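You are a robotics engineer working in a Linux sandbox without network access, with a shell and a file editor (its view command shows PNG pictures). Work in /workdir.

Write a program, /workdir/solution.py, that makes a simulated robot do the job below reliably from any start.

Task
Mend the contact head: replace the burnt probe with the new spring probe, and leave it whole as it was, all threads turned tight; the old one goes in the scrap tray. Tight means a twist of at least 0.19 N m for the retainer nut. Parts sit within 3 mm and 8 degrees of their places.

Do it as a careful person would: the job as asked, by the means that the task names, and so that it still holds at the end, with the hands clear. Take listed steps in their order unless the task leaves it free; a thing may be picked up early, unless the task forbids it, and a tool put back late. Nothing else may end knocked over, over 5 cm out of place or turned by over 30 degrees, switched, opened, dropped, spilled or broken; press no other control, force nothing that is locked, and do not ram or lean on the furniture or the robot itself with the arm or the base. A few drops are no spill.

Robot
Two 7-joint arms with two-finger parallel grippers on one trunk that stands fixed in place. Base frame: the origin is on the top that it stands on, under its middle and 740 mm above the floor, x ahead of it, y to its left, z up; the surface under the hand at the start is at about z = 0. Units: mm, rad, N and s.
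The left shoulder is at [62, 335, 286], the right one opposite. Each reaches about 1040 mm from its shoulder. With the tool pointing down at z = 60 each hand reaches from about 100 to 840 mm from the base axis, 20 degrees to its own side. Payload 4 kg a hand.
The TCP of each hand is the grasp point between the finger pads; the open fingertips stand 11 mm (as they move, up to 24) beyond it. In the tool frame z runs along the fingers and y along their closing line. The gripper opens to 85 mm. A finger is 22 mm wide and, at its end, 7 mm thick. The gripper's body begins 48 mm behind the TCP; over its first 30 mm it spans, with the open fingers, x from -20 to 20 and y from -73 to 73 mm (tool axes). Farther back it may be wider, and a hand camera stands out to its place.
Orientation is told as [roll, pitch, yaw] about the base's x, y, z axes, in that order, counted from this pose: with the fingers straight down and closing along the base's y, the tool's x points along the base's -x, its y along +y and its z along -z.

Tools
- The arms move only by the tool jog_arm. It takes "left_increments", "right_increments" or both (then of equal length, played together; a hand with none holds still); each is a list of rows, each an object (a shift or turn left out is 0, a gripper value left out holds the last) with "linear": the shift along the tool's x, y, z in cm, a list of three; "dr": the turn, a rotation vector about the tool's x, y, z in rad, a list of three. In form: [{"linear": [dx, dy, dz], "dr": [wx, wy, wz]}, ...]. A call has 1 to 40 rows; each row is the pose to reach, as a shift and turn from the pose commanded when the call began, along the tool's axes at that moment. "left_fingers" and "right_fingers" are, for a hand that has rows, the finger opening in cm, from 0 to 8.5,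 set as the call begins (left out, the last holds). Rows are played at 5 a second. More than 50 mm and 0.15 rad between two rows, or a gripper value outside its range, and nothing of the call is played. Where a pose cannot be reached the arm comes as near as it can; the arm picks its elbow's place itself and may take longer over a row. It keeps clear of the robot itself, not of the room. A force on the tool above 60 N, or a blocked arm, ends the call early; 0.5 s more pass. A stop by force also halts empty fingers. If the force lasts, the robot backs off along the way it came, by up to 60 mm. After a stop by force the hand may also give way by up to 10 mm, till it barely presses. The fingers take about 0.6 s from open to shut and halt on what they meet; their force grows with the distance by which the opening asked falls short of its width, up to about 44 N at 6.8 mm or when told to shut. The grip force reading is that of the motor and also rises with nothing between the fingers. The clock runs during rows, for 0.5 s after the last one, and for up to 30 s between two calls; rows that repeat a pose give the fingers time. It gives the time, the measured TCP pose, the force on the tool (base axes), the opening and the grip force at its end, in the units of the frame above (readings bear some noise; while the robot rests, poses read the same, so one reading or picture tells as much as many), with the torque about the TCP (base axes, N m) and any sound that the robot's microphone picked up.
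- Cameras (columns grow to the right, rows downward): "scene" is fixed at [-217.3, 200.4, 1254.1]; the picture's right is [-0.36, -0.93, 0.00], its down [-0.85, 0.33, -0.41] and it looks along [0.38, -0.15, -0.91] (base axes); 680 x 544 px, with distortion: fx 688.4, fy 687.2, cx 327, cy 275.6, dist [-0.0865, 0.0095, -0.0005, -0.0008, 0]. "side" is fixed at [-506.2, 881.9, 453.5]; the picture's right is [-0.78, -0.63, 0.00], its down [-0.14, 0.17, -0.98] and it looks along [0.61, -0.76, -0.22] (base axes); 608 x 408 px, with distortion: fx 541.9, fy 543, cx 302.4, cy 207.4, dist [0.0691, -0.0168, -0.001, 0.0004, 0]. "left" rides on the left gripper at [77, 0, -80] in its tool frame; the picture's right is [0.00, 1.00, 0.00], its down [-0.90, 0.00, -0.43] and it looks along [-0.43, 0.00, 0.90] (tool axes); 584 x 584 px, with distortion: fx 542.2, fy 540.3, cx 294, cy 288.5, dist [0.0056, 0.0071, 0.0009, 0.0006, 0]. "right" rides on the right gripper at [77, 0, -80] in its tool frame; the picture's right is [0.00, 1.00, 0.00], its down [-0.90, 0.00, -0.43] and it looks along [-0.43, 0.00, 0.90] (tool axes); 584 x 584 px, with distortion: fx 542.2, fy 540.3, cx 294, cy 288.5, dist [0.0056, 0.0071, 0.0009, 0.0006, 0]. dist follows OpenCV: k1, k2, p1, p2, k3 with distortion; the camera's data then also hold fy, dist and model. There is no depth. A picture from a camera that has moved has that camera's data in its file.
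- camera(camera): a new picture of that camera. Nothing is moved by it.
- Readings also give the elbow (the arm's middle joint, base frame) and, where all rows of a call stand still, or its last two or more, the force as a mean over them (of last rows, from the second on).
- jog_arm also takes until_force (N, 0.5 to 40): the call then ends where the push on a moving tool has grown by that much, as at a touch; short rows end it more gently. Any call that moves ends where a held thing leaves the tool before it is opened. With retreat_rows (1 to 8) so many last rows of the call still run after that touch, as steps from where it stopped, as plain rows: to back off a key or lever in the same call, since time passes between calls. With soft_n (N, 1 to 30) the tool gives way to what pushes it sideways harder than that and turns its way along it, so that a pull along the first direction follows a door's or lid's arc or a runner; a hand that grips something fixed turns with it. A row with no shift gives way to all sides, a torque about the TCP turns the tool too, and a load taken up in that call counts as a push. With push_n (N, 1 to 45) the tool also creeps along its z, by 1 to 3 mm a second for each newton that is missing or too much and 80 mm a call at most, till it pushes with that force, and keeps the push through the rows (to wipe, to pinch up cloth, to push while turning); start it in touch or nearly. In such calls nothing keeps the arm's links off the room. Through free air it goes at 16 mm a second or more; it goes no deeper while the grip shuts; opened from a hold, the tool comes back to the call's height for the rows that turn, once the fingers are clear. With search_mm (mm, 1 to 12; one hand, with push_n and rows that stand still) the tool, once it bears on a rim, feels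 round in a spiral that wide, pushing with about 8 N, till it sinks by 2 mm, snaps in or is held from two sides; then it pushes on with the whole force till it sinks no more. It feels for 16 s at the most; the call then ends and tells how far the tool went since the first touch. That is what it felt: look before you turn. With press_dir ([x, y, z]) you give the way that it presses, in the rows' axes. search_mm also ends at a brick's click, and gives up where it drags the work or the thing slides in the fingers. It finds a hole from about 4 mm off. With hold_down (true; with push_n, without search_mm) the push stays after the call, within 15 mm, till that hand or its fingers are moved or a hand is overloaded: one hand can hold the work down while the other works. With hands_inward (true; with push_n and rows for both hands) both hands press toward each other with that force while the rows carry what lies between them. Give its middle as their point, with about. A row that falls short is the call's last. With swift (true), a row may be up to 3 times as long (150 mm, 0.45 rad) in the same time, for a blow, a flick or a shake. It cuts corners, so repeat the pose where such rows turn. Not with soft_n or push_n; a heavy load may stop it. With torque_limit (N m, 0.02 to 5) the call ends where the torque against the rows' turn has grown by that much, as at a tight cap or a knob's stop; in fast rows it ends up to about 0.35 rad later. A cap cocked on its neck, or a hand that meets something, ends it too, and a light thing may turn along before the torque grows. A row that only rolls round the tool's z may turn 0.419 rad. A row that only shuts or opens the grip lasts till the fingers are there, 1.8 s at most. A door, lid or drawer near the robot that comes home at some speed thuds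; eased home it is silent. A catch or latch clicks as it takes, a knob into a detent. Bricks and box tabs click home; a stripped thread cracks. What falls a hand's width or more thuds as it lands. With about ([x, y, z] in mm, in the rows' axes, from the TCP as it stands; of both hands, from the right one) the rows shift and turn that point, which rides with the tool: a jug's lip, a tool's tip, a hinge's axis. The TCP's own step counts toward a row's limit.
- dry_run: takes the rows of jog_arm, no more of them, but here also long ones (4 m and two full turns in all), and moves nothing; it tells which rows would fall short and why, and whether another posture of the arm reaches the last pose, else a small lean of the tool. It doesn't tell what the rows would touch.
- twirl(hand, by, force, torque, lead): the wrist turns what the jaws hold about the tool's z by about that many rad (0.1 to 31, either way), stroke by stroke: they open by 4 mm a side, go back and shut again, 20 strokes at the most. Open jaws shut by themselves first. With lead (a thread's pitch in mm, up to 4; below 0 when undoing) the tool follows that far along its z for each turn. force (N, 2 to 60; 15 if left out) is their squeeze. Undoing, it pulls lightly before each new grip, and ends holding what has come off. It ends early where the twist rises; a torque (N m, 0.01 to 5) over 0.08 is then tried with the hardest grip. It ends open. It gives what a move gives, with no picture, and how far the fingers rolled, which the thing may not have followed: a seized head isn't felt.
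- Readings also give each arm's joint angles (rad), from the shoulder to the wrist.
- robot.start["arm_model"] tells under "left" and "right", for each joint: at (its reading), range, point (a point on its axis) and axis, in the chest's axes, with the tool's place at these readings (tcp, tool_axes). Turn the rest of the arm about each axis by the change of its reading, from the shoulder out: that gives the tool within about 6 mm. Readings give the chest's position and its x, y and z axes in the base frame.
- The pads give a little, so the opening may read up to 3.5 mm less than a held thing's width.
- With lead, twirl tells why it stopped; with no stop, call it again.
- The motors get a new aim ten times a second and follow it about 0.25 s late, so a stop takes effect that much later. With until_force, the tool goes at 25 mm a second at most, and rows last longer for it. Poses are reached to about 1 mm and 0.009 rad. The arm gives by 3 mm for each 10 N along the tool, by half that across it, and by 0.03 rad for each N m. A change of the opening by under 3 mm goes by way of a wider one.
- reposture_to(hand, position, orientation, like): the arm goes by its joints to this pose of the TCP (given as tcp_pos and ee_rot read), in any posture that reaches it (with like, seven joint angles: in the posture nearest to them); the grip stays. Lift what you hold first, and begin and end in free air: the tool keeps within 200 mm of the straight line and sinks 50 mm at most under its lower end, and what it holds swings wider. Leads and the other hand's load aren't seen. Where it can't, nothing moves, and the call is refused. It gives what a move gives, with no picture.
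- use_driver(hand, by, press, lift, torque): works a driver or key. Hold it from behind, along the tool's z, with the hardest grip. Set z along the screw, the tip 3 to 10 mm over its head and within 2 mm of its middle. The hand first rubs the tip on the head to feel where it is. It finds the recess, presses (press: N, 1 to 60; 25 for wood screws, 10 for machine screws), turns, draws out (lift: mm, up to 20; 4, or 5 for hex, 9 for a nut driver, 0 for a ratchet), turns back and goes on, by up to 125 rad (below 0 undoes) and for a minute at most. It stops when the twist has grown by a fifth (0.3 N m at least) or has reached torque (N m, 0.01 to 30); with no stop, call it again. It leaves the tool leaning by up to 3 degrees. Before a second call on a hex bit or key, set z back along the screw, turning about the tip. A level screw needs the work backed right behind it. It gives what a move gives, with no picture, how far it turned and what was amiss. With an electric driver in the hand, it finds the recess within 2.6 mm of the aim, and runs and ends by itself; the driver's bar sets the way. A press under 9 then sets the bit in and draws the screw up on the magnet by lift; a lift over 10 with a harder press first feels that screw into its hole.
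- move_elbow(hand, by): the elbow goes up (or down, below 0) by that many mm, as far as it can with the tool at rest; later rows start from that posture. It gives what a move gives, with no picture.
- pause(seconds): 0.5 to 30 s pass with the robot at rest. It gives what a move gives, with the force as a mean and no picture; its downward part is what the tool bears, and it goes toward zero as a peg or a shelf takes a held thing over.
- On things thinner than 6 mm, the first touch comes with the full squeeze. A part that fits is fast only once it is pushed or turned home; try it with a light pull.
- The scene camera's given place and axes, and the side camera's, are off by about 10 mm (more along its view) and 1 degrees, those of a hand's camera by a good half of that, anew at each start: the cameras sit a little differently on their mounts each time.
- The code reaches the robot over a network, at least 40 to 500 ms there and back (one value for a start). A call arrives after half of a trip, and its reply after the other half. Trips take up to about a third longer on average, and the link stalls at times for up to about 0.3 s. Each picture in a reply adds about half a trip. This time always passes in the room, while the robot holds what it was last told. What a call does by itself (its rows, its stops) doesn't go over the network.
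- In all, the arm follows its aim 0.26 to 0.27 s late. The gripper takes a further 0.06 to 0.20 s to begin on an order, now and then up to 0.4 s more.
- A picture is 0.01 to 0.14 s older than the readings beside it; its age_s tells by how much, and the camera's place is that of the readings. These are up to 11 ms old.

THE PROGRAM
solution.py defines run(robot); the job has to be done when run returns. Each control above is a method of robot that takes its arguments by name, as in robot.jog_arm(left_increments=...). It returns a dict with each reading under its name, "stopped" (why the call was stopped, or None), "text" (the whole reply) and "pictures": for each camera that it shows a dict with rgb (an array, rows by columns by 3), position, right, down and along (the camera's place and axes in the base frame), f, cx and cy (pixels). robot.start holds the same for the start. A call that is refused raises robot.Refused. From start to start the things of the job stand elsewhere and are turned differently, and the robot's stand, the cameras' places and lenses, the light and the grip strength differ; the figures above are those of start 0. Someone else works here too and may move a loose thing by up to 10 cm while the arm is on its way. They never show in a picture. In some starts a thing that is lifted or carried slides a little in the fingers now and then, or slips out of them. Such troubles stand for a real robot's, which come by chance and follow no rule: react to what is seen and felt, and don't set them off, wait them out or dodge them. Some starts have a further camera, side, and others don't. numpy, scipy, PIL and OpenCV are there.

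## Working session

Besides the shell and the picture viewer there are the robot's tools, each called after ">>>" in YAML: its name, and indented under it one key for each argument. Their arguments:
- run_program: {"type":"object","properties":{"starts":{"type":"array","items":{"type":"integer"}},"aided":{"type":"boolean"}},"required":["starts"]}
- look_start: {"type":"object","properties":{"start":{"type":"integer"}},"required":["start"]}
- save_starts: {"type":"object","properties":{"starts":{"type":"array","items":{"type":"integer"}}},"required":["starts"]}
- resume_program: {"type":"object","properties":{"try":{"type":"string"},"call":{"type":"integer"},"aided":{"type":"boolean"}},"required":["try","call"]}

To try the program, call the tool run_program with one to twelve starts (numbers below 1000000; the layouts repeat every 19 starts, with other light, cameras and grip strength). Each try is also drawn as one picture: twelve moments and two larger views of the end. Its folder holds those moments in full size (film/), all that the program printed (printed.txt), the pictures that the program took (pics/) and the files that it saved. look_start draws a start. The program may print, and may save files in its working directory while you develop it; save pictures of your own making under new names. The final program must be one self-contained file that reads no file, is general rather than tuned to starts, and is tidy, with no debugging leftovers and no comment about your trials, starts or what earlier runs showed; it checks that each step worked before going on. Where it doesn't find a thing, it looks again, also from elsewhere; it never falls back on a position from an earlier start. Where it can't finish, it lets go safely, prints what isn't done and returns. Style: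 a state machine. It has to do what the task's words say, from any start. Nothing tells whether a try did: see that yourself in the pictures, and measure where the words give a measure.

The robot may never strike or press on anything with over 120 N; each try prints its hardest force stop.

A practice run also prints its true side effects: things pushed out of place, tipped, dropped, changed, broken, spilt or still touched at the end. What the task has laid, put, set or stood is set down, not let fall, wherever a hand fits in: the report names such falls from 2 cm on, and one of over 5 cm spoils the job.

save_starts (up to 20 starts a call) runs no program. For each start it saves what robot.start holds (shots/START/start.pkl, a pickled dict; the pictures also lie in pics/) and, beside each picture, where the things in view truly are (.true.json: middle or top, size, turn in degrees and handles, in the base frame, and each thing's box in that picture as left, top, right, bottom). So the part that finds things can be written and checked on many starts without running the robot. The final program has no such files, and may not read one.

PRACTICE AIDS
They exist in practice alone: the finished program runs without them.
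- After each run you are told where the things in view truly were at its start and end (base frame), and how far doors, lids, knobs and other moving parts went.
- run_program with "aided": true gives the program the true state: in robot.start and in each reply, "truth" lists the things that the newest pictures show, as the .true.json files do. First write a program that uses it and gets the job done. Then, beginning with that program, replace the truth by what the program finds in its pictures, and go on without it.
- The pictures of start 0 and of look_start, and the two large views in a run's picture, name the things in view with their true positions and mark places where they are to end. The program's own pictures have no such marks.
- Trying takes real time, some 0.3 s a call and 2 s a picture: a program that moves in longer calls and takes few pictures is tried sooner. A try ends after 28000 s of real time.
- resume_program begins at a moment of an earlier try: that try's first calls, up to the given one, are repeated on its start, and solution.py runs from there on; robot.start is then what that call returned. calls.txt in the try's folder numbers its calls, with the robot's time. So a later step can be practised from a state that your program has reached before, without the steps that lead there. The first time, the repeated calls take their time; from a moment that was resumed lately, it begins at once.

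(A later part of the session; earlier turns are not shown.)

```bash
cd /workdir && cat src/d_fit.py src/e_arm.py
```

```text
# ---------------------------------------------------------------- finding things in pictures

def inner_points(pieces):
    """Points well inside convex pieces."""
    points = []
    for piece in pieces:
        middle = piece.mean(0)
        corners = piece[::max(1, len(piece) // 12)]
        points += [middle + (corners - middle) * share for share in (0.35, 0.75)]
    return np.concatenate(points)


def outer_points(pieces, margin):
    """Points on the bench that ring the footprint of convex pieces."""
    footprint = np.concatenate(pieces)[:, :2]
    angles = np.linspace(0, 2 * np.pi, 16, endpoint=False)
    grown = (footprint[:, None] + margin * np.c_[np.cos(angles), np.sin(angles)]).reshape(-1, 2)
    ring = cv2.convexHull(grown.astype(np.float32))[:, 0]
    ring = np.r_[ring, ring[:1]]
    way = np.r_[0, np.cumsum(length(np.diff(ring, axis=0)))]
    marks = np.linspace(0, way[-1], 24, endpoint=False)
    return np.c_[np.interp(marks, way, ring[:, 0]), np.interp(marks, way, ring[:, 1]), np.zeros(24)]


def search(views, marks, centre, radius, step, yaws, hiding=()):
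    """Slide and turn a pattern over the bench; gives its best pose and score.

    Each mark is (points, colour, weight). A mark adds its weight times the mean
    match at those of its points that are seen, less where few of them are.
    """
    border = int(max(length(points[:, :2]).max() for points, _, _ in marks) / step) + 2
    count = 2 * int(radius / step) + 1
    ticks = (np.arange(count + 2 * border) - border - count // 2) * step
    grid = np.stack(np.meshgrid(centre[0] + ticks, centre[1] + ticks, indexing='ij'), -1)
    masks = [view.open_to_view(hiding) for view in views]
    colours = {name: [view.colour(name) * mask for view, mask in zip(views, masks)]
               for name in {colour for _, colour, _ in marks}}
    layers = {}

    def layer(colour, height):
        if (colour, height) not in layers:
            points = np.concatenate([grid, np.full(grid.shape[:2] + (1,), height)], -1)
            places = [view.project(points) for view in views]
            seen = sum(sample(mask, place) for mask, place in zip(masks, places))
            match = sum(sample(image, place) for image, place in zip(colours[colour], places))
            layers[colour, height] = np.stack([match / np.maximum(seen, 1), np.minimum(seen, 1)])
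        return layers[colour, height]

    best = -np.inf, None
    for yaw in yaws:
        score = 0
        for points, colour, weight in marks:
            cells = np.round(moved(frame(yaw=yaw), points) / step).astype(int)
            match, seen = sum(layer(colour, k * step)[:, border + i:, border + j:][:, :count, :count]
                              for i, j, k in cells) / len(cells)
            score = score + weight * match / np.maximum(seen, 0.6)
        i, j = np.unravel_index(score.argmax(), score.shape)
        if score[i, j] > best[0]:
            best = score[i, j], frame(*grid[border + i, border + j], yaw=yaw)
    return best[1], best[0]


def outline(view, pieces, to_camera):
    """Points on the outline of convex pieces: in their own frame, in the picture, and the outward normals."""
    flats = [view.pixels(moved(to_camera, piece)).astype(np.float32) for piece in pieces]
    orders = [cv2.convexHull(flat, returnPoints=False)[:, 0] for flat in flats]
    points, normals = [], []
    for index, (piece, flat, order) in enumerate(zip(pieces, flats, orders)):
        following = np.roll(order, -1)
        edges = flat[following] - flat[order]
        way = np.r_[0, np.cumsum(length(edges))]
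        count = int(np.clip(way[-1] / 4, 16, 160))
        marks = (np.arange(count) + 0.5) * way[-1] / count
        edge = np.searchsorted(way, marks) - 1
        share = ((marks - way[edge]) / length(edges)[edge])[:, None]
        normal = edges[edge, ::-1] * [1, -1] / length(edges)[edge, None]
        places = flat[order[edge]] + share * edges[edge]
        others = [flats[k][orders[k]] for k in range(len(pieces)) if k != index]
        bare = [all(cv2.pointPolygonTest(hull, tuple(map(float, place)), True) < -1 for hull in others)
                for place in places]
        points.append((piece[order[edge]] * (1 - share) + piece[following[edge]] * share)[bare])
        normals.append(normal[bare])
    points = np.concatenate(points)
    return points, view.pixels(moved(to_camera, points)), np.concatenate(normals)


def edges(image, mask, places, normals, reach):
    """How far out along its normal each place has a falling edge, whether it has one, whether it is in view."""
    offsets = np.arange(-reach - 2.5, reach + 2.6, 0.5)
    profiles = sample(image, places[:, None] + offsets[:, None] * normals[:, None])
    sums = np.cumsum(np.pad(profiles, ((0, 0), (1, 0))), axis=1)
    fall = (sums[:, 5:-6] - sums[:, :-11] - sums[:, 11:] + sums[:, 6:-5]) / 5
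    offsets = offsets[5:-5]
    peak = np.clip((fall * (1 - 0.4 * np.abs(offsets) / reach)).argmax(1), 1, len(offsets) - 2)
    before, top, after = (fall[np.arange(len(fall)), peak + k] for k in (-1, 0, 1))
    offset = offsets[peak] + 0.5 * np.clip((after - before) / np.maximum(2 * (2 * top - before - after), 1e-6), -1, 1)
    shown = [sample(mask, places + normals * shift[:, None]) > 0.99 for shift in (0 * offset, offset - 3, offset + 3)]
    return offset, (top > 0.15) & np.all(shown, axis=0), shown[0]


def align(targets, to_camera, spread, reaches):
    """Fit outlines to colour edges; gives the parameters and the share of the outline that fits.

    Each target is (view, pieces, colour, mask). to_camera(parameters, view) is the
    pose of the pieces in the camera's frame. The parameters start at zero and are
    expected within their spread. Each colour may bleed over its edge by a pixel or so.
    """
    views = list({id(target[0]): target[0] for target in targets}.values())
    colours = sorted({target[2] for target in targets})
    images = {key: view.colour(key[1]) for key, view in {(id(t[0]), t[2]): t[0] for t in targets}.items()}
    count, spread = len(spread), np.r_[spread, np.full(len(colours), 0.3)]
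    parameters, share = np.zeros(len(spread)), 0.0
    for reach in reaches:
        matches, expected = [], 0
        for view, pieces, colour, mask in targets:
            points, places, normals = outline(view, pieces, to_camera(parameters[:count], view))
            offset, found, shown = edges(images[id(view), colour], mask, places, normals, reach)
            matches.append((view, count + colours.index(colour), points[found],
                            (places + normals * offset[:, None])[found], normals[found]))
            expected += shown.sum()
        if sum(len(match[2]) for match in matches) < 12:
            return parameters[:count], 0.0

        def misfit(values):
            poses = {id(view): to_camera(values[:count], view) for view in views}
            return np.concatenate([((view.pixels(moved(poses[id(view)], points)) - places) * normals).sum(1)
                                   + values[bleed] for view, bleed, points, places, normals in matches]
                                  + [values / spread])

        solution = least_squares(misfit, parameters, x_scale=spread, loss='soft_l1', f_scale=max(0.5, reach / 8),
                                 max_nfev=15)
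        parameters = solution.x
        share = (np.abs(solution.fun[:-len(spread)]) < 2).sum() / max(expected, 1)
    return parameters[:count], share


def refine(shape, pose, views, hiding=(), spread=(10, 10, 0.2), reaches=(12, 6, 3)):
    """Shift and turn a shape that rests on a level surface till it fits the pictures."""
    def placed(values):
        return frame(*pose[:2, 3] + values[:2], yaw=values[2]) @ frame(*-pose[:2, 3]) @ pose

    targets = [(view, shape.face, shape.colour, view.open_to_view(hiding)) for view in views]
    values, share = align(targets, lambda values, view: inverse(view.camera) @ placed(values), spread, reaches)
    return placed(values), share


def head_marks():
    top = [(x, y, 72) for x in (-58, -40, -20, 20, 40, 58) for y in (-6, 6)]
    rim = [(x, y, 10) for x in (-98, -60, -25, 25, 60, 98) for y in (-30, 30)] + [(-98, 0, 10), (98, 0, 10)]
    ring = outer_points(HEAD.pieces[:1], 16)
    return [(np.array(top, float), 'green', 0.45), (np.array(rim, float), 'thing', 0.2),
            (ring, 'bench', 0.35), (ring, 'paper', -0.35)]


def leaflet_marks():
    face = moved(LEAFLET.sheet, [(x, 0, z) for x in np.linspace(-195, 195, 7) for z in (14, 70, 160, 270)])
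    foot = moved(LEAFLET.sheet, [(x, 0, 14) for x in np.linspace(-198, 198, 15)])
    ahead = np.array([(x, -14, 0) for x in np.linspace(-198, 198, 15)] + [(x, 10, 0) for x in (-226, 226)] * 2, float)
    return [(face, 'thing', 0.3), (face, 'bench', -0.6), (foot, 'paper', 0.4), (foot, 'bench', -0.4),
            (ahead, 'bench', 0.3), (ahead, 'paper', -0.4)]


def plain_marks(shape, rest=np.eye(4)):
    face = [moved(rest, piece) for piece in shape.face]
    return [(inner_points(face), shape.colour, 1.0), (outer_points(shape.at(rest), 9), shape.colour, -1.0)]


def refine_grip(part, grip, view, hiding):
    """Let a held part slide and turn between the pads till it fits the picture."""
    pads = frame(z=finger_tip(part.width) - 6)

    def held(values):
        return pads @ frame(values[0], 0, values[1], pitch=values[2]) @ inverse(pads) @ grip

    values, share = align([(view, part.face, part.colour, view.open_to_view(hiding, 2))],
                          lambda values, _: inverse(view.arm.mount) @ frame(y=values[3]) @ held(values),
                          (1.5, 1.5, 0.04, 0.3), (30, 14, 6, 3))
    return held(values), share


def calibrate(arm, head, views):
    """Fit the hand camera's mount and the head's place to views of the head from several sides.

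    The head's whole outline gives a first fit, its bolts and its plate's edge the fine one.
    """
    mount, retainer = arm.mount, moved(frame(z=SEATS[RETAINER]), RETAINER.pieces[0])
    spread = [10, 10, 15, 0.02, 0.02, 0.02, 10, 10, 0.03]

    def poses(values):
        return mount @ frame(*values[:6]), head @ frame(values[6], values[7], yaw=values[8])

    def to_camera(values, view):
        new_mount, new_head = poses(values)
        return inverse(view.tool @ new_mount) @ new_head

    targets = [(view, HEAD.pieces[:2] + [retainer], 'thing', view.open_to_view(margin=12)) for view in views]
    mount, head = poses(align(targets, to_camera, spread, (40, 30, 20, 10, 5))[0])
    arm.mount, targets = mount, []
    for view in views:
        mask = view.open_to_view([moved(head, piece) for piece in HEAD.pieces[1:] + [retainer]], 4)
        targets += [(view, HEAD.pieces[:1], 'thing', mask)] + [(view, [bolt], 'dark', mask) for bolt in BOLTS]
    values, share = align(targets, to_camera, spread, (5, 3, 2))
    arm.mount, head = poses(values)
    return head, share


# ---------------------------------------------------------------- arms

READING_AXES = np.diag([-1.0, 1.0, -1.0])   # the tool's axes where its turn reads zero
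WIDE_OPEN = 85.0
OVER_ALL = 330.0                            # a height of the TCP that clears all things on the bench
CROSSING = 32


class Arm:
    """One arm: its readings, its reach and its moves."""

    def __init__(self, robot, side):
        self.robot, self.side = robot, side
        start, model = robot.start, robot.start['arm_model'][side]
        chest = np.eye(4)
        chest[:3, :3] = np.transpose(start['chest axes'])
        chest[:3, 3] = start['chest position']
        self.model_joints = np.array(model['at'])
        self.limits = np.array(model['range']).T
        self.points = moved(chest, model['point'])
        self.axes = np.array(model['axis']) @ chest[:3, :3].T
        self.axes /= length(self.axes)[:, None]
        self.model_tool = np.eye(4)
        self.model_tool[:3, :3] = np.transpose(model['tool_axes'])
        self.model_tool[:3, 3] = model['tcp']
        self.model_tool = chest @ self.model_tool
        self.shoulder = np.r_[self.points[0, :2], self.points[1, 2]]
        self.upper, self.fore, self.hand = length(np.diff(
            [*self.points[[1, 3, 5]], self.model_tool[:3, 3]], axis=0))
        self.roll_sense = np.sign(self.axes[6] @ self.model_tool[:3, 2])
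        self.read(start)
        self.aim = self.pose.copy()
        self.opening = self.width
        self.home = raised(self.stance, max(0.0, 380 - self.stance[2]))
        self.mount = inverse(self.pose) @ camera_pose(start['pictures'][side])
        self.calibrated = False
        self.parked = False

    def read(self, reply):
        side = self.side
        self.pose = np.eye(4)
        self.pose[:3, :3] = Rotation.from_euler('xyz', reply[side + '_ee_rot']).as_matrix() @ READING_AXES
        self.pose[:3, 3] = reply[side + '_tcp_pos']
        self.stance = stance_of(self.pose)
        self.width = reply[side + '_width']
        self.force = np.array(reply.get(side + '_mean force', reply[side + '_force']))
        self.moment = np.array(reply[side + '_moment'])
        self.joints = np.array(reply[side + '_joint angles'])
        self.elbow = np.array(reply[side + '_elbow'])

    def call(self, control, **arguments):
        reply = getattr(self.robot, control)(**arguments)
        self.read(reply)
        return reply

    def settle(self):
        self.call('pause', seconds=0.5)

    def look(self):
        self.settle()
        return View(self.robot.camera(camera=self.side)['pictures'][self.side], self)

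    # Reach

    def links(self, stances):
        """Elbow and wrist for each stance with the elbow up, and whether the arm gets there."""
        poses = tool_poses(stances)
        along = poses[..., :3, 2]
        wrist = poses[..., :3, 3] - self.hand * along
        span = wrist - self.shoulder
        reach, radius = length(span), np.maximum(length(span[..., :2]), 1)
        cosine = (self.upper ** 2 + reach ** 2 - self.fore ** 2) / (2 * self.upper * reach)
        rise = np.arctan2(span[..., 2], radius) + np.arccos(np.clip(cosine, -1, 1))
        elbow = self.shoulder + self.upper * np.concatenate(
            [span[..., :2] * (np.cos(rise) / radius)[..., None], np.sin(rise)[..., None]], -1)
        forearm = np.einsum('...i,...ij->...j', wrist - elbow, poses[..., :3, :3]) / self.fore
        bend = np.arccos(np.clip(forearm[..., 2], -1, 1))
        roll = np.arctan2(forearm[..., 1], forearm[..., 0])
        slack = np.minimum.reduce([(reach - 256) / 100, (722 - reach) / 100, (radius - 180) / 100,
                                   (length(poses[..., :2, 3] - self.shoulder[:2]) - 150) / 100,
                                   1.92 - bend, bend - 0.3, 2.5 - np.abs(roll)])
        return elbow, wrist, slack

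    def azimuth(self, points):
        points = np.asarray(points)
        return np.arctan2(points[..., 1] - self.shoulder[1], points[..., 0] - self.shoulder[0])

    def chain(self, joints):
        """The tool's pose, the elbow and the wrist at these joint angles."""
        poses = [np.eye(4)]
        for point, axis, turn in zip(self.points, self.axes, joints - self.model_joints):
            step = np.eye(4)
            step[:3, :3] = Rotation.from_rotvec(axis * turn).as_matrix()
            step[:3, 3] = point - step[:3, :3] @ point
            poses.append(poses[-1] @ step)
        return poses[7] @ self.model_tool, moved(poses[3], self.points[3]), moved(poses[5], self.points[5])

    def posture(self, stance):
        """Joint angles that reach a stance with the elbow up."""
        goal, azimuth = tool_poses(stance), self.azimuth(stance)

        def misfit(joints):
            error = inverse(goal) @ self.chain(joints)[0]
            return np.r_[error[:3, 3], 300 * Rotation.from_matrix(error[:3, :3]).as_rotvec(), 30 * joints[2]]

        guess = [azimuth * self.axes[0, 2], 0.3, 0, 1.6, 0, 1.3, -self.roll_sense * wrap(stance[3] - azimuth)]
        return least_squares(misfit, np.clip(guess, *(0.95 * self.limits)), bounds=self.limits).x

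    def routes(self, goal):
        """Ways to a stance in batches, the shortest first: up, across by way of a third place, down.

        Each way is a list of stances from over the aim to the goal; the first CROSSING of them lead across.
        """
        ends = np.array([stance_of(self.aim), goal])
        rolled = -self.roll_sense * self.joints[6]
        twists = ends[:, 3] - self.azimuth(ends)
        ends[:, 3] = rolled + wrap(twists[0] - rolled), wrap(twists[1])
        heights, detours = np.arange(ends[:, 2].min(), max(OVER_ALL, ends[:, 2].min() + 1), 25), range(-240, 241, 60)
        knots = []
        for height, x, y, share in itertools.product(heights, detours, detours, (0.5, 0.0, 1.0)):
            first, last = np.maximum(ends, [-np.inf, -np.inf, height, -np.inf, -np.inf])
            between = first + (last - first) * [0.5, 0.5, 0.5, share, share] + [x, y, 0, 0, 0]
            knots.append([ends[0], first, between, last, ends[1]])
        knots = np.array(knots)
        knots = knots[np.argsort(length(np.diff(knots, axis=1) * [1, 1, 1, 30, 30]).sum(1), kind='stable')]
        for batch in np.array_split(knots, len(knots) // 60):
            ways = np.concatenate([np.linspace(batch[:, k], batch[:, k + 1], count, axis=1)
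                                   for k, count in ((1, CROSSING // 2), (2, CROSSING // 2), (3, 8))], axis=1)
            ways[..., 3] += self.azimuth(ways)
            yield ways

    def can_follow(self, ways):
        """Whether each way is in reach and does not swing round while the upper arm stands upright."""
        elbow, wrist, slack = self.links(ways)
        outward = wrist[..., :2] - self.shoulder[:2]
        lean = ((elbow[..., :2] - self.shoulder[:2]) * outward).sum(-1) / length(outward) / self.upper
        swing = (np.abs(wrap(np.diff(self.azimuth(wrist)))) * (lean[:, 1:] < 0.15)).sum(1)
        return (swing < 0.25) & (slack.min(1) > min(0.0, self.links(stance_of(self.aim))[2] - 0.03))

    # Moves

    def rows(self, poses):
        steps = inverse(self.aim) @ np.asarray(poses)
        return [{'linear': (step[:3, 3] / 10).tolist(),
                 'dr': Rotation.from_matrix(step[:3, :3]).as_rotvec().tolist()} for step in steps]

    def play(self, poses, opening=None, **stops):
        """Play tool poses as rows; gives whether one of the stops asked for ended the move."""
        for first in range(0, len(poses), 40):
            batch, options = poses[first:first + 40], dict(stops)
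            if opening is not None:
                self.opening = opening
                options[self.side + '_fingers'] = opening / 10
            reply = self.call('jog_arm', **{self.side + '_increments': self.rows(batch)}, **options)
            if reply['stopped']:
                self.aim = self.pose.copy()
                if not stops:
                    raise Trouble(f'the {self.side} arm was stopped: {reply["stopped"]}')
                return True
            self.aim = np.array(batch[-1])
        return False

    def follow(self, legs, step=40.0, **options):
        """Go along lists of stances in rows of about this length, pausing at the end of each."""
        poses = []
        for leg in legs:
            leg = np.array(leg, float)
            leg[:, 3] = np.unwrap(leg[:, 3])
            change = np.diff(leg, axis=0)
            effort = np.r_[0, np.cumsum(np.maximum(length(change[:, :3]) / step, length(change[:, 3:]) / 0.13))]
            if effort[-1] > 1e-3:
                marks = np.linspace(0, effort[-1], int(effort[-1]) + 2)
                rows = np.transpose([np.interp(marks, effort, column) for column in leg.T])
                poses += [*tool_poses(rows[1:]), *tool_poses(leg[[-1, -1]])]
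        return self.play(poses or [tool_poses(legs[-1][-1])], **options)

    def line(self, goal, step=40.0, **options):
        return self.follow([[stance_of(self.aim), goal]], step, **options)

    def lift(self, by, step=40.0, **options):
        return self.line(raised(stance_of(self.aim), by), step, **options)

    def feel_down(self, height, force=4.0, step=1.5):
        """Sink to this height of the TCP; gives whether something stopped the tool on the way."""
        goal = stance_of(self.aim)
        goal[2] = height
        touched = self.line(goal, step, until_force=force)
        if touched:
            self.settle()
            self.aim = tool_poses(np.r_[goal[:2], self.stance[2], goal[3:]])
        return touched

    def trim(self, goal):
        """Correct what a move in free air has left of its way to a stance."""
        for _ in range(4):
            self.settle()
            error = self.stance - goal
            if length(error[:2]) < 0.8 and abs(error[2]) < 1.2 and length(wrap(error[3:])) < 0.012:
                return
            if length(wrap(error[3:])) >= 0.012:
                self.aim = self.pose.copy()
            self.aim[:3, 3] = self.stance[:3]
            self.line(goal, 10)
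        self.settle()
        if length(self.stance[:3] - goal[:3]) > 3:
            raise Trouble(f'the {self.side} arm does not reach its goal')

    def fingers(self, opening):
        self.play([self.aim], opening)
        self.settle()

    def keep_elbow_up(self):
        if abs(self.joints[2]) > 0.45:
            self.call('move_elbow', hand=self.side, by=200)

    def reposture(self, pose, joints):
        turn = Rotation.from_matrix(pose[:3, :3] @ READING_AXES).as_euler('xyz')
        reply = self.call('reposture_to', hand=self.side, position=pose[:3, 3].tolist(),
                          orientation=turn.tolist(), like=np.asarray(joints).tolist())
        self.aim = np.array(self.pose if reply['stopped'] else pose)
        if reply['stopped']:
            raise Trouble(f'the {self.side} arm was stopped: {reply["stopped"]}')

    def rise(self):
        self.lift(max(0.0, OVER_ALL - self.aim[2, 3]))

    def park(self):
        """Hold the hand high over the way from the shoulder to where it stood."""
        if not self.parked:
            self.rise()
            joints = np.array([self.azimuth(self.home) * self.axes[0, 2], 0, 0, 0.4, 0, 1.9, self.joints[6]])
            self.reposture(self.chain(joints)[0], joints)
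            self.parked = True

    def ready(self):
        """Bring the hand over its starting place with the elbow up and the wrist in mid range."""
        if not self.parked:
            self.rise()
        stance = np.r_[self.home[:3], self.azimuth(self.home), 0]
        self.reposture(tool_poses(stance), self.posture(stance))
        self.parked = False
```

```bash
cd /workdir && cat src/f_space.py src/g_place.py
```

```text
# ---------------------------------------------------------------- clearance

def rod(start, end, radius):
    """A solid is (pose, half sizes, rounding): this one is a capsule."""
    start, end = np.asarray(start, float), np.asarray(end, float)
    way = end - start
    pose = frame(*(start + end) / 2, np.arctan2(way[1], way[0]), np.arctan2(-way[2], length(way[:2])))
    return pose, np.array([length(way) / 2, 0, 0]), radius


TRUNK = [rod((0, 0, 0), (0, 0, 40), 54), (frame(-25, 0, 85), np.array([100, 30, 18]), 0.0),
         rod((0, 0, 100), (-190, 0, 800), 24), (frame(-100, 0, 950), np.array([90, 140, 90]), 0.0)]


def gaps(points, solids):
    """The distance from each point to the nearest solid."""
    nearest = np.full(np.shape(points)[:-1], np.inf)
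    for pose, half, rounding in solids:
        excess = np.abs((points - pose[:3, 3]) @ pose[:3, :3]) - half
        nearest = np.minimum(nearest, length(np.maximum(excess, 0)) + np.minimum(excess.max(-1), 0) - rounding)
    return nearest


def finger_tip(opening):
    """How far the fingertips stand beyond the TCP."""
    return np.interp(opening, [12, 25, 40, 60, 85], [24.2, 23.9, 22.6, 19.0, 11.0])


def hand_balls(opening):
    """Balls (x, y, z, radius) that cover the hand, in the tool frame."""
    side, tip = opening / 2, finger_tip(opening)
    half = [(6, side + 3.5, tip - 5, 5), (-6, side + 3.5, tip - 5, 5), (5, side + 5, tip - 15, 7),
            (-5, side + 5, tip - 15, 7), (0, side + 9, tip - 28, 13), (0, side + 14, tip - 45, 19),
            (0, side / 2 + 32, -45, 21), (0, side / 4 + 46, -68, 21), (0, 18, -62, 21), (60, 26, -154, 28)]
    middle = [(0, 0, -105, 42), (0, 0, -150, 48), (0, 0, -205, 50), (0, 0, -260, 50), (0, 0, -310, 55),
              (83, 0, -103, 28), (50, 0, -105, 22), (-42, 0, -107, 26)]
    return np.array(half + [(x, -y, z, r) for x, y, z, r in half] + middle, float)


def load_balls(part, grip):
    """Balls that cover a part held at this pose in the tool frame."""
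    radius = min(part.size[1:]) / 2
    spots = [np.linspace(low + radius, high - radius, int((high - low) / radius / 1.5) + 1)
             if high - low > 2 * radius else [(low + high) / 2]
             for low, high in zip(part.corners.min(0), part.corners.max(0))]
    centres = moved(grip, list(itertools.product(*spots)))
    return np.c_[centres, np.full(len(centres), radius)]


def clearance(arm, stances, balls, solids):
    """The least gap of hand and forearm at each stance."""
    poses = tool_poses(stances)
    centres = np.einsum('...ij,bj->...bi', poses[..., :3, :3], balls[:, :3]) + poses[..., None, :3, 3]
    elbow, wrist, _ = arm.links(stances)
    forearm = np.stack([wrist + (elbow - wrist) * share for share in (0.25, 0.5, 0.75, 1.0)], -2)
    return np.minimum((gaps(centres, solids) - balls[:, 3]).min(-1), (gaps(forearm, solids) - 52).min(-1))


def arm_solids(arm, moving):
    """What an arm puts in the way: its column, and when it stands by also its links."""
    solids = [rod(arm.shoulder * [1, 1, 0], arm.shoulder, 54)]
    if not moving:
        _, elbow, wrist = arm.chain(arm.joints)
        solids += [rod(arm.shoulder, elbow, 56), rod(elbow, wrist, 52), rod(wrist, arm.pose[:3, 3], 80)]
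    return solids


# ---------------------------------------------------------------- the workplace

GOOD_MATCH = {HEAD: 0.6, LEAFLET: 0.6, TRAY: 0.6, BLOCK: 0.7, GUARD: 0.3, NUT: 0.55, RETAINER: 0.6, OLD: 0.5, NEW: 0.5}


class Workplace:
    """What is known of the bench, and the moves and looks that build on it."""

    def __init__(self, robot):
        self.robot = robot
        self.arm, self.idle = Arm(robot, 'right'), Arm(robot, 'left')
        self.where = {}          # the pose of each thing that is not in the hand
        self.overviews = []      # views that show which parts of the bench are bare
        self.load = None         # the part in the hand
        self.grip = None         # and its pose in the tool frame

    # Moving about

    def solids(self, skip=()):
        solids = TRUNK + arm_solids(self.arm, True) + arm_solids(self.idle, False)
        for shape, pose in self.where.items():
            if shape not in skip:
                solids += shape.solids(pose)
        if LEAFLET in self.where:
            behind = moved(inverse(self.where[HEAD]) @ self.where[LEAFLET], [0, 220, 0])[1]
            solids.append((self.where[HEAD] @ frame(y=behind + 500 * np.sign(behind)), np.array([2000, 500, 2000]), 0.0))
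        return solids

    def balls(self, opening=None):
        if self.load:
            return np.r_[hand_balls(self.load.width), load_balls(self.load, self.grip)]
        return hand_balls(self.arm.opening if opening is None else opening)

    def room(self, stances, balls, skip=()):
        """The least gap at each stance; far below zero where it is out of reach."""
        slack = self.arm.links(stances)[2]
        return np.where(slack > 0, clearance(self.arm, stances, balls, self.solids(skip)), 1000 * slack - 500)

    def awkwardness(self, stances):
        """How far each stance is from a relaxed wrist and from the hand's present heading."""
        twist = wrap(stances[..., 3] - self.arm.azimuth(stances))
        return (np.abs(twist) + 0.5 * np.abs(twist + self.arm.roll_sense * self.arm.joints[6])
                + 4 * np.maximum(0, 0.3 - self.arm.links(stances)[2]))

    def travel(self, goal, opening=None):
        """Go to a stance by a way that clears everything; gives whether there was one."""
        arm, balls, solids = self.arm, self.balls(opening), self.solids()
        for margin in (14, 4):
            if self.room(goal, balls) <= margin:
                continue
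            for ways in arm.routes(goal):
                ways = ways[arm.can_follow(ways)]
                clear = ways[clearance(arm, ways, balls, solids).min(1) > margin]
                if len(clear):
                    way = clear[0]
                    arm.follow([[stance_of(arm.aim), way[0]], way[:CROSSING], way[CROSSING:]],
                               25 if self.load else 40, opening=opening)
                    arm.keep_elbow_up()
                    return True
            over = raised(goal, max(0.0, OVER_ALL - goal[2]))
            if self.room(np.linspace(over, goal, 12), balls).min() > margin:
                arm.rise()
                arm.reposture(tool_poses(over), arm.posture(over))
                arm.line(goal, opening=opening)
                return True
        return False

    def travel_to_one(self, stances, opening=None):
        """Go to the first of these stances that can be got to; gives its index."""
        for index, stance in enumerate(stances[:6]):
            if self.travel(stance, opening):
                return index
        raise Trouble('there is no clear way for the hand')

    # Looking

    def viewpoints(self, target, distance, headings, tilt):
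        """Stances from which the camera has the target in the middle of its picture."""
        stances = np.array([[0, 0, 0, heading, tilt] for heading in headings], float)
        cameras = tool_poses(stances) @ self.arm.mount
        stances[:, :3] = target - cameras[:, :3, 2] * distance - cameras[:, :3, 3]
        return stances

    def look_from(self, stances):
        """A view from the first of these stances that has room; None if none has."""
        opening = None if self.load else WIDE_OPEN
        for stance in stances[self.room(stances, self.balls(opening)) > 15][:3]:
            if self.travel(stance, opening):
                return self.arm.look()
        return None

    def overview(self, target):
        """A view of a place on the bench from high over it."""
        headings = self.arm.azimuth(target) + np.array([0, 0.5, -0.5, 1, -1, 1.5, -1.5, 2, -2])
        stances = np.concatenate([self.viewpoints(np.r_[target[:2], 0], 440, headings, tilt)
                                  for tilt in (0.44, 0.2, 0.0, 0.7)])
        view = self.look_from(stances[stances[:, 2] > OVER_ALL - 20])
        self.overviews += [view] if view else []
        return view

    def others(self, shape):
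        return [piece for other, pose in self.where.items() if other is not shape for piece in other.at(pose)]

    def confusing(self, shape, pose, view):
        """The pieces of other things that may hide a shape in a view or be taken for it."""
        eye = view.camera[:3, 3]
        return [piece for piece in self.others(shape) if shape.colour in ('haze', 'grey', 'paper')
                or length(piece[:, :2].mean(0) - eye[:2]) < length(pose[:2, 3] - eye[:2]) or piece[:, 2].max() > 60]

    def confirm(self, shape, pose, view):
        """The pose of a shape if a view shows it at or near this one, else None."""
        hiding = self.confusing(shape, pose, view)
        pose, share = refine(shape, pose, [view], hiding)
        return pose if share > 0.5 else None

    def spot(self, shape, views, centre, radius):
        """The pose of a shape that stands on the bench in these views, or None."""
        hiding = self.others(shape)
        yaws = [0.0] if shape.round else np.arange(0, np.pi, 0.1)
        pose, score = search(views, plain_marks(shape), centre, radius, 2.5 if shape.round else 5, yaws, hiding)
        if score < GOOD_MATCH[shape]:
            return None
        pose, share = refine(shape, pose, views, hiding)
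        return pose if share > 0.35 else None

    def locate(self, shape, view=None):
        """Find a thing again: in this view, from over its last place, then from all round."""
        last = self.where.get(shape, self.where[HEAD])
        pose = self.spot(shape, [view], last[:2, 3], 150) if view else None
        rounds = [(0, 0)] + [(radius * np.cos(angle), radius * np.sin(angle))
                             for radius, count in ((230, 6), (440, 10)) for angle in np.arange(count) * 2 * np.pi / count]
        for offset in rounds:
            if pose is not None:
                break
            view = self.overview(last[:2, 3] + offset)
            pose = self.spot(shape, [view], last[:2, 3] + offset, 280) if view else None
        if pose is None:
            raise Trouble(f'the {shape.name} is not to be seen')
        self.where[shape] = pose @ frame(yaw=np.pi * (abs(wrap(yaw_of(pose) - yaw_of(last))) > np.pi / 2))

    def bare(self, points):
        """Whether some overview shows bare bench at each of these points."""
        return np.max([sample(cv2.blur(view.colour('bench'), (5, 5)) * view.open_to_view(), view.project(points))
                       for view in self.overviews], axis=0) > 0.6

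    def line_of_sight(self, stances, target, skip):
        """How far other things keep from the hand camera's line through a target down to the bench."""
        eyes = (tool_poses(stances) @ self.arm.mount)[..., :3, 3]
        ground = eyes + (target - eyes) * (eyes[..., 2] / (eyes[..., 2] - np.asarray(target)[..., 2]))[..., None]
        return gaps(np.linspace(eyes, ground, 16), self.solids(skip)).min(0)
```

```bash
cd /workdir && cat src/h_hand.py src/i_job.py
```

```text
# ---------------------------------------------------------------- handling parts

HOVER = 70.0     # the height over a grasp from which a part is looked at
HEAD_TOP = 80.0


class Handler(Workplace):
    """Picks parts up, carries them and sets them down, and checks each of these."""

    def __init__(self, robot):
        super().__init__(robot)
        self.on_head = set()

    def grasps(self, part, pose, headings, tilt=0.0):
        """Stances that put the pads on a part that stands at this pose."""
        stances = np.array([[*pose[:3, 3], heading, tilt] for heading in headings])
        along = tool_poses(stances)[:, :3, 2]
        stances[:, 2] += part.tips + 11 * abs(np.sin(tilt)) + 6 * np.cos(tilt)
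        stances[:, :3] -= (finger_tip(part.width) - 6) * along
        return stances

    def best_grasps(self, part):
        """The grasps of a part on the bench that have room, the easiest first."""
        pose = self.where[part]
        headings = np.arange(24) * np.pi / 12 if part.round else yaw_of(pose) + np.array([0, np.pi])
        tilts = (0.0, 0.25, -0.25, 0.5, -0.5) if part is not RETAINER else (0.0,)
        stances = np.concatenate([self.grasps(part, pose, headings, tilt) for tilt in tilts])
        room = self.room(np.linspace(stances, raised(stances, HOVER), 4), hand_balls(part.opening), [part]).min(0)
        sight = self.line_of_sight(raised(stances, HOVER), moved(pose, part.corners.mean(0)), [part])
        cost = (self.awkwardness(stances) + 20 * np.abs(stances[:, 4])
                + 0.4 * np.maximum(0, 15 - room) + 0.15 * np.maximum(0, 15 - sight))
        return stances[[index for index in np.argsort(cost) if room[index] > 2]]

    def take_from_bench(self, part):
        """Grasp a part that stands on the bench, looking at it from over it and again with the fingers round it."""
        arm = self.arm
        for _ in range(6):
            stances = self.best_grasps(part)
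            if not len(stances):
                self.locate(part)
                continue
            stance = stances[self.travel_to_one(raised(stances, HOVER), part.opening)]
            for height in (HOVER, 0.0):
                view = arm.look()
                pose = self.confirm(part, self.where[part], view)
                if pose is None:
                    arm.lift(HOVER - height, 15)
                    self.locate(part, view)
                    break
                stance = stance_of(pose @ inverse(self.where[part]) @ tool_poses(stance)) if not part.round \
                    else stance + np.r_[pose[:2, 3] - self.where[part][:2, 3], 0, 0, 0]
                self.where[part] = pose
                arm.line(raised(stance, height), 5)
                arm.trim(raised(stance, height))
                if not height:
                    return self.close_on(part)
                if arm.feel_down(stance[2], 6, 5):
                    arm.lift(HOVER, 15)
                    self.locate(part)
                    break
        raise Trouble(f'the {part.name} could not be grasped')

    def reach_into_head(self, part, stances):
        """Put the open fingers round a part that sits on the head."""
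        stance = stances[self.travel_to_one(raised(stances, HOVER), part.opening)]
        self.arm.trim(raised(stance, HOVER))
        if self.arm.feel_down(stance[2], 8, 5):
            raise Trouble(f'the fingers met something over the {part.name}')
        self.arm.trim(stance)

    def close_on(self, part):
        self.arm.fingers(0)
        if abs(self.arm.width - part.width) > 3.5:
            raise Trouble(f'the fingers did not close on the {part.name}')
        self.hold(part, self.where[part])

    def hold(self, part, pose):
        """Note that a part at this pose is now in the fingers, which have centred and squared it."""
        stance = self.arm.stance
        yaw = stance[3] if part.round else stance[3] + np.pi * (abs(wrap(stance[3] - yaw_of(pose))) > np.pi / 2)
        self.grip = inverse(self.arm.pose) @ frame(*pose[:3, 3], yaw)
        self.grip[1, 3] = 0
        self.load = part
        del self.where[part]

    def load_pose(self):
        return self.arm.pose @ self.grip

    def check_hold(self):
        if self.arm.width < self.load.width - 4:
            raise Trouble(f'the {self.load.name} has left the fingers')

    def draw_out(self):
        """Lift the load straight off the head."""
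        top = max(piece[:, 2].max() for shape in (HEAD, *self.on_head) if shape in self.where
                  for piece in shape.at(self.where[shape]))
        if self.arm.lift(top + 4 - self.load_pose()[2, 3], 4, until_force=20):
            self.check_hold()
            raise Trouble(f'the {self.load.name} does not come off')
        self.on_head.discard(self.load)
        self.arm.lift(14, 10)
        self.check_hold()

    def check_grip(self):
        """Look how the load sits in the fingers now."""
        view = self.arm.look()
        self.check_hold()
        grip, share = refine_grip(self.load, self.grip, view, self.others(None))
        return grip, share

    def holds_for(self, poses):
        """The stances that bring the load to these poses."""
        return np.array([stance_of(pose @ inverse(self.grip)) for pose in poses])

    def let_go(self):
        """Open the fingers on a load that rests, and leave it upward."""
        part, pose = self.load, self.load_pose()
        self.arm.fingers(part.opening)
        self.load, self.where[part] = None, frame(*pose[:3, 3], yaw_of(pose))
        self.arm.lift(HOVER, 15)

    def set_down(self, poses):
        """Stand the load on a level surface at the first of these poses that can be got to."""
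        part, stances = self.load, self.holds_for(poses)
        index = self.travel_to_one(raised(stances, 50))
        self.check_grip()
        stance, level = self.holds_for(poses)[index], poses[index][2, 3]
        self.arm.line(raised(stance, 50), 10)
        touched = self.arm.feel_down(stance[2] + 12, 4, 5) or self.arm.feel_down(stance[2] - 8, 3)
        self.check_hold()
        if not touched or abs(self.load_pose()[2, 3] - level) > 9:
            raise Trouble(f'the {part.name} did not come to rest where it should')
        self.let_go()
        self.where[part][2, 3] = level
        view = self.arm.look()
        pose = self.confirm(part, self.where[part], view)
        if pose is None:
            self.locate(part, view)
        else:
            self.where[part] = pose

    def parking_places(self):
        """Poses on bare bench near the head where the load is in nothing's way, the best first."""
        part, head = self.load, self.where[HEAD]
        ticks = np.arange(-400, 401, 16)
        places = moved(head, [(x, y, 0) for x in ticks for y in ticks])
        turns = yaw_of(self.load_pose()) + np.arange(8) * np.pi / 4
        rings = np.array([moved(frame(yaw=yaw), np.r_[outer_points(part.pieces, 12), inner_points(part.pieces) * [1, 1, 0]])
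                          for yaw in turns])
        points = places[:, None, None] + rings
        things = [solid for shape, pose in self.where.items() for solid in shape.solids(pose)]
        apart = gaps(points, things + TRUNK).min(-1)
        if NEW in self.where and NEW not in self.on_head:
            apart = np.minimum(apart, gaps(points, NEW.solids(self.where[NEW])).min(-1) - 30)
        free = np.argwhere(self.bare(points).all(-1) & (apart > 12))
        poses = np.array([frame(*places[place], turns[turn]) for place, turn in free])
        if not len(poses):
            raise Trouble(f'there is no bare place for the {part.name}')
        stances = self.holds_for(poses)
        room = self.room(np.linspace(stances, raised(stances, HOVER), 3), hand_balls(part.opening)).min(0)
        sight = self.line_of_sight(raised(stances, HOVER), poses[:, :3, 3], ())
        cost = (length(poses[:, :2, 3] - head[:2, 3]) + 25 * self.awkwardness(stances) + 4 * np.maximum(0, 45 - apart[tuple(free.T)])
                + 4 * np.maximum(0, 40 - room) + 4 * np.maximum(0, 30 - sight))
        return poses[[index for index in np.argsort(cost) if room[index] > 16]]

    def put_aside(self):
        self.set_down(self.parking_places())

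    def put_on_head(self, seats, rest):
        """Lower the load onto the head at one of these poses; its underside has to sink to the height rest."""
        arm, part = self.arm, self.load
        top = max(piece[:, 2].max() for shape in (HEAD, *self.on_head) for piece in shape.at(self.where[shape]))
        over = top + 18 - seats[0][2, 3]
        stances = self.holds_for(seats)
        order = np.argsort(self.awkwardness(stances))
        order = [index for index in order if arm.links(stances[index])[2] > 0]
        index = order[self.travel_to_one(raised(stances[order], over))]
        self.check_grip()
        stance = self.holds_for(seats)[index]
        arm.line(raised(stance, over - 10), 5)
        arm.trim(raised(stance, over - 10))
        for _ in range(3):
            touched = arm.feel_down(stance[2] + rest - seats[0][2, 3] - 6, 5)
            self.check_hold()
            if touched and part is GUARD and self.load_pose()[2, 3] < rest + 4.5:
                arm.feel_down(stance[2] - 10, 20, 1)
            if touched and self.load_pose()[2, 3] < rest + 2.5:
                return
            if not touched:
                break
            arm.play([arm.aim] * 3, push_n=8, search_mm=4)
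            self.check_hold()
        arm.line(raised(stance_of(arm.aim), stance[2] + over - arm.aim[2, 3]), 4)
        raise Trouble(f'the {part.name} does not go into its place')


# ---------------------------------------------------------------- the job

PITCH = 1.25          # of the nut's thread
TIGHT = 0.19          # N m
NUT_ON_STUD = 79.5    # the height of the nut's underside before its thread has caught


class Job(Handler):
    """The state machine. Each state does one step, checks it and names the next state."""

    def __init__(self, robot):
        super().__init__(robot)
        self.socket = None

    def seat(self, part, turn=0.0):
        return self.where[HEAD] @ frame(self.socket if part in (OLD, NEW) else 0, 0, SEATS[part], turn)

    def head_grasps(self, part, tilt=0.0):
        """The grasps of a part on the head that are in reach, the easiest first."""
        pose = self.where[part]
        turns = np.arange(12) * np.pi / 6 if part is NUT else np.array([0, np.pi])
        stances = self.grasps(part, pose, yaw_of(self.where[HEAD]) + turns, tilt)
        stances = stances[self.room(stances, hand_balls(part.opening), [HEAD, *self.on_head]) > 4]
        return stances[np.argsort(self.awkwardness(stances))]

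    def take(self, part):
        """Have a part in the hand, clear of where it was."""
        if self.load is part:
            return
        if part in self.on_head:
            self.reach_into_head(part, self.head_grasps(part))
            self.close_on(part)
            self.draw_out()
        else:
            self.take_from_bench(part)
            self.arm.lift(30, 10)
            self.check_hold()

    def brassiness(self):
        """How much brass shows at each socket of the open head."""
        head = self.where[HEAD]
        headings = yaw_of(head) + np.pi / 2 + np.array([0, np.pi, 0.5, np.pi + 0.5, -0.5, np.pi - 0.5])
        stances = self.viewpoints(moved(head, [0, 0, 60]), 190, headings, 0.0)
        view = self.look_from(stances[np.argsort(self.awkwardness(stances) + [0, 0, 1, 1, 1, 1])])
        if view is None:
            raise Trouble('the probes cannot be looked at')
        brass, shown = view.colour('brass'), view.open_to_view()
        masks = [view.cover([moved(head, drum(5, 48, 62, x))]) * shown for x in SOCKETS]
        return np.array([(brass * mask).sum() / max(mask.sum(), 1) for mask in masks])

    # States

    def find_head(self):
        def best(views):
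            return max((search([view], head_marks(), (400, 0), 640, 5, np.arange(0, np.pi, 0.1)) for view in views),
                       key=lambda found: found[1])

        arms = {arm.side: arm for arm in (self.arm, self.idle)}
        pose, score = best([View(picture, arms.get(name)) for name, picture in self.robot.start['pictures'].items()
                            if name != 'side'])
        if score < GOOD_MATCH[HEAD]:
            for arm in arms.values():
                arm.park()
            pose, score = best([View(self.robot.camera(camera='scene')['pictures']['scene'])])
        if score < GOOD_MATCH[HEAD]:
            raise Trouble('the contact head is not to be seen')
        self.where = {HEAD: pose}
        return self.choose_arm

    def choose_arm(self):
        self.idle.park()
        self.arm.ready()
        return self.survey

    def survey(self):
        rough = self.where[HEAD]
        self.overviews = []
        for along in (0, -220, 220):
            self.overview(moved(rough, [along, 0, 0]))
        head, score = search(self.overviews, head_marks(), rough[:2, 3], 100, 3, np.arange(0, np.pi, 0.04))
        if score < GOOD_MATCH[HEAD]:
            raise Trouble('the contact head is not where it seemed to be')
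        self.place_head(head)
        self.find_surroundings()
        return self.calibrate_camera

    def place_head(self, pose):
        self.where[HEAD] = pose
        self.on_head = {GUARD, NUT, RETAINER}
        self.where.update({part: self.seat(part) for part in self.on_head})

    def find_surroundings(self):
        centre, views = self.where[HEAD][:2, 3], self.overviews
        pose, score = search(views, leaflet_marks(), centre, 420, 10, np.arange(0, 2 * np.pi, 0.07))
        if score > GOOD_MATCH[LEAFLET]:
            self.where[LEAFLET] = refine(LEAFLET, pose, views, (), (30, 30, 0.1), (24, 10, 4))[0]
        for shape in (TRAY, BLOCK, NEW):
            pose = self.spot(shape, views, centre, 420)
            if pose is not None:
                self.where[shape] = pose

    def calibrate_camera(self):
        head, views = self.where[HEAD], []
        azimuth = self.arm.azimuth(head[:3, 3])
        twists = sorted(wrap(yaw_of(head) + np.arange(8) * np.pi / 4 - azimuth))
        for index, twist in enumerate(twists):
            kinds = [(0.44, 290, 10), (0.0, 215, 30)][::1 if index % 2 else -1] + [(0.2, 290, 10), (-0.3, 240, 30)]
            views.append(self.look_from(np.concatenate([
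                self.viewpoints(moved(head, [0, 0, z]), distance, [azimuth + twist], tilt) for tilt, distance, z in kinds])))
        views = [view for view in views if view]
        head, share = calibrate(self.arm, head, self.overviews + views)
        if len(views) < 3 or share < 0.7:
            raise Trouble('the head does not look as it should')
        self.place_head(head)
        self.overviews += views
        self.find_surroundings()
        for shape in (TRAY, NEW):
            if shape not in self.where:
                self.locate(shape)
        return self.remove_guard

    def remove_guard(self):
        self.take(GUARD)
        self.put_aside()
        return self.undo_nut

    def undo_nut(self):
        arm = self.arm
        self.reach_into_head(NUT, self.head_grasps(NUT))
        gripped = arm.stance[2] - self.where[NUT][2, 3]
        for _ in range(8):
            arm.call('twirl', hand=arm.side, by=-31, force=25, lead=-PITCH)
            arm.aim = arm.pose.copy()
            self.where[NUT][2, 3] = arm.stance[2] - gripped
            if arm.width < NUT.width + 3:
                self.close_on(NUT)
                self.draw_out()
                return self.remove_nut
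        raise Trouble('the nut does not come off its thread')

    def remove_nut(self):
        self.take(NUT)
        self.put_aside()
        return self.remove_retainer

    def remove_retainer(self):
        self.take(RETAINER)
        self.put_aside()
        return self.find_burnt_probe

    def find_burnt_probe(self):
        brass = self.brassiness()
        if brass.min() > 0.5 * np.sort(brass)[1]:
            raise Trouble('no probe stands out as burnt')
        self.socket = SOCKETS[brass.argmin()]
        self.where[OLD] = self.seat(OLD)
        self.on_head.add(OLD)
        return self.scrap_burnt_probe

    def tray_places(self, grip):
        """Poses in the tray that the burnt probe can be stood at in this grip, the best first."""
        tray = self.where[TRAY]
        poses = np.array([tray @ frame(x, y, TRAY.FLOOR, turn) for x in (0, -15, 15, -30, 30) for y in (0, -12, 12)
                          for turn in np.arange(24) * np.pi / 12])
        stances = np.array([stance_of(pose @ inverse(grip)) for pose in poses])
        room = self.room(np.linspace(stances, raised(stances, HOVER), 3), hand_balls(OLD.opening)).min(0)
        cost = length(poses[:, :2, 3] - tray[:2, 3]) / 10 + self.awkwardness(stances) + 0.5 * np.maximum(0, 14 - room)
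        return poses[[index for index in np.argsort(cost) if room[index] > 6]]

    def scrap_burnt_probe(self):
        if OLD in self.on_head:
            self.locate(TRAY)
            for tilt in (0.0, 0.2, -0.2, 0.35, -0.35, 0.5, -0.5):
                stances = [stance for stance in self.head_grasps(OLD, tilt) if len(self.tray_places(
                    inverse(tool_poses(stance)) @ frame(*self.where[OLD][:3, 3], stance[3]))) >= 12]
                if stances:
                    break
            else:
                raise Trouble('the scrap tray is out of reach')
            self.reach_into_head(OLD, np.array(stances))
            self.close_on(OLD)
            self.draw_out()
        self.take(OLD)
        self.set_down(self.tray_places(self.grip))
        return self.fit_new_probe

    def fit(self, part, turns, rest=None):
        """Take a part and lower it onto the head, turned by one of these angles."""
        self.take(part)
        self.put_on_head([self.seat(part, turn) for turn in turns], rest or SEATS[part])

    def leave_on_head(self):
        part = self.load
        self.let_go()
        self.where[part] = self.seat(part)
        self.on_head.add(part)

    def fit_new_probe(self):
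        self.fit(NEW, (0, np.pi))
        self.leave_on_head()
        brass = self.brassiness()
        if brass[SOCKETS.index(self.socket)] < 0.5 * np.median(brass):
            raise Trouble('the new probe is not in its socket')
        return self.fit_retainer

    def fit_retainer(self):
        self.fit(RETAINER, (0,))
        self.leave_on_head()
        return self.fit_nut

    def fit_nut(self):
        self.fit(NUT, np.arange(12) * np.pi / 6, NUT_ON_STUD)
        return self.tighten_nut

    def tighten_nut(self):
        arm = self.arm
        self.load = None
        self.where[NUT] = self.seat(NUT)
        self.on_head.add(NUT)
        for _ in range(8):
            reply = arm.call('twirl', hand=arm.side, by=31, force=15, lead=PITCH, torque=0.3)
            arm.aim = arm.pose.copy()
            if 'stopped' in reply['text']:
                break
        arm.fingers(0)
        turned = [arm.aim @ frame(yaw=0.01 * k) for k in range(1, 31)]
        arm.play(turned, torque_limit=0.25)
        for _ in range(3):
            arm.settle()
        arm.fingers(NUT.opening)
        arm.lift(HOVER, 15)
        return self.fit_guard

    def fit_guard(self):
        self.fit(GUARD, (0,))
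        self.leave_on_head()
        return self.finish

    def finish(self):
        self.overview(self.where[HEAD][:3, 3])
        return None

    def run(self):
        state = self.find_head
        while state:
            state = state()


def run(robot):
    Job(robot).run()
```

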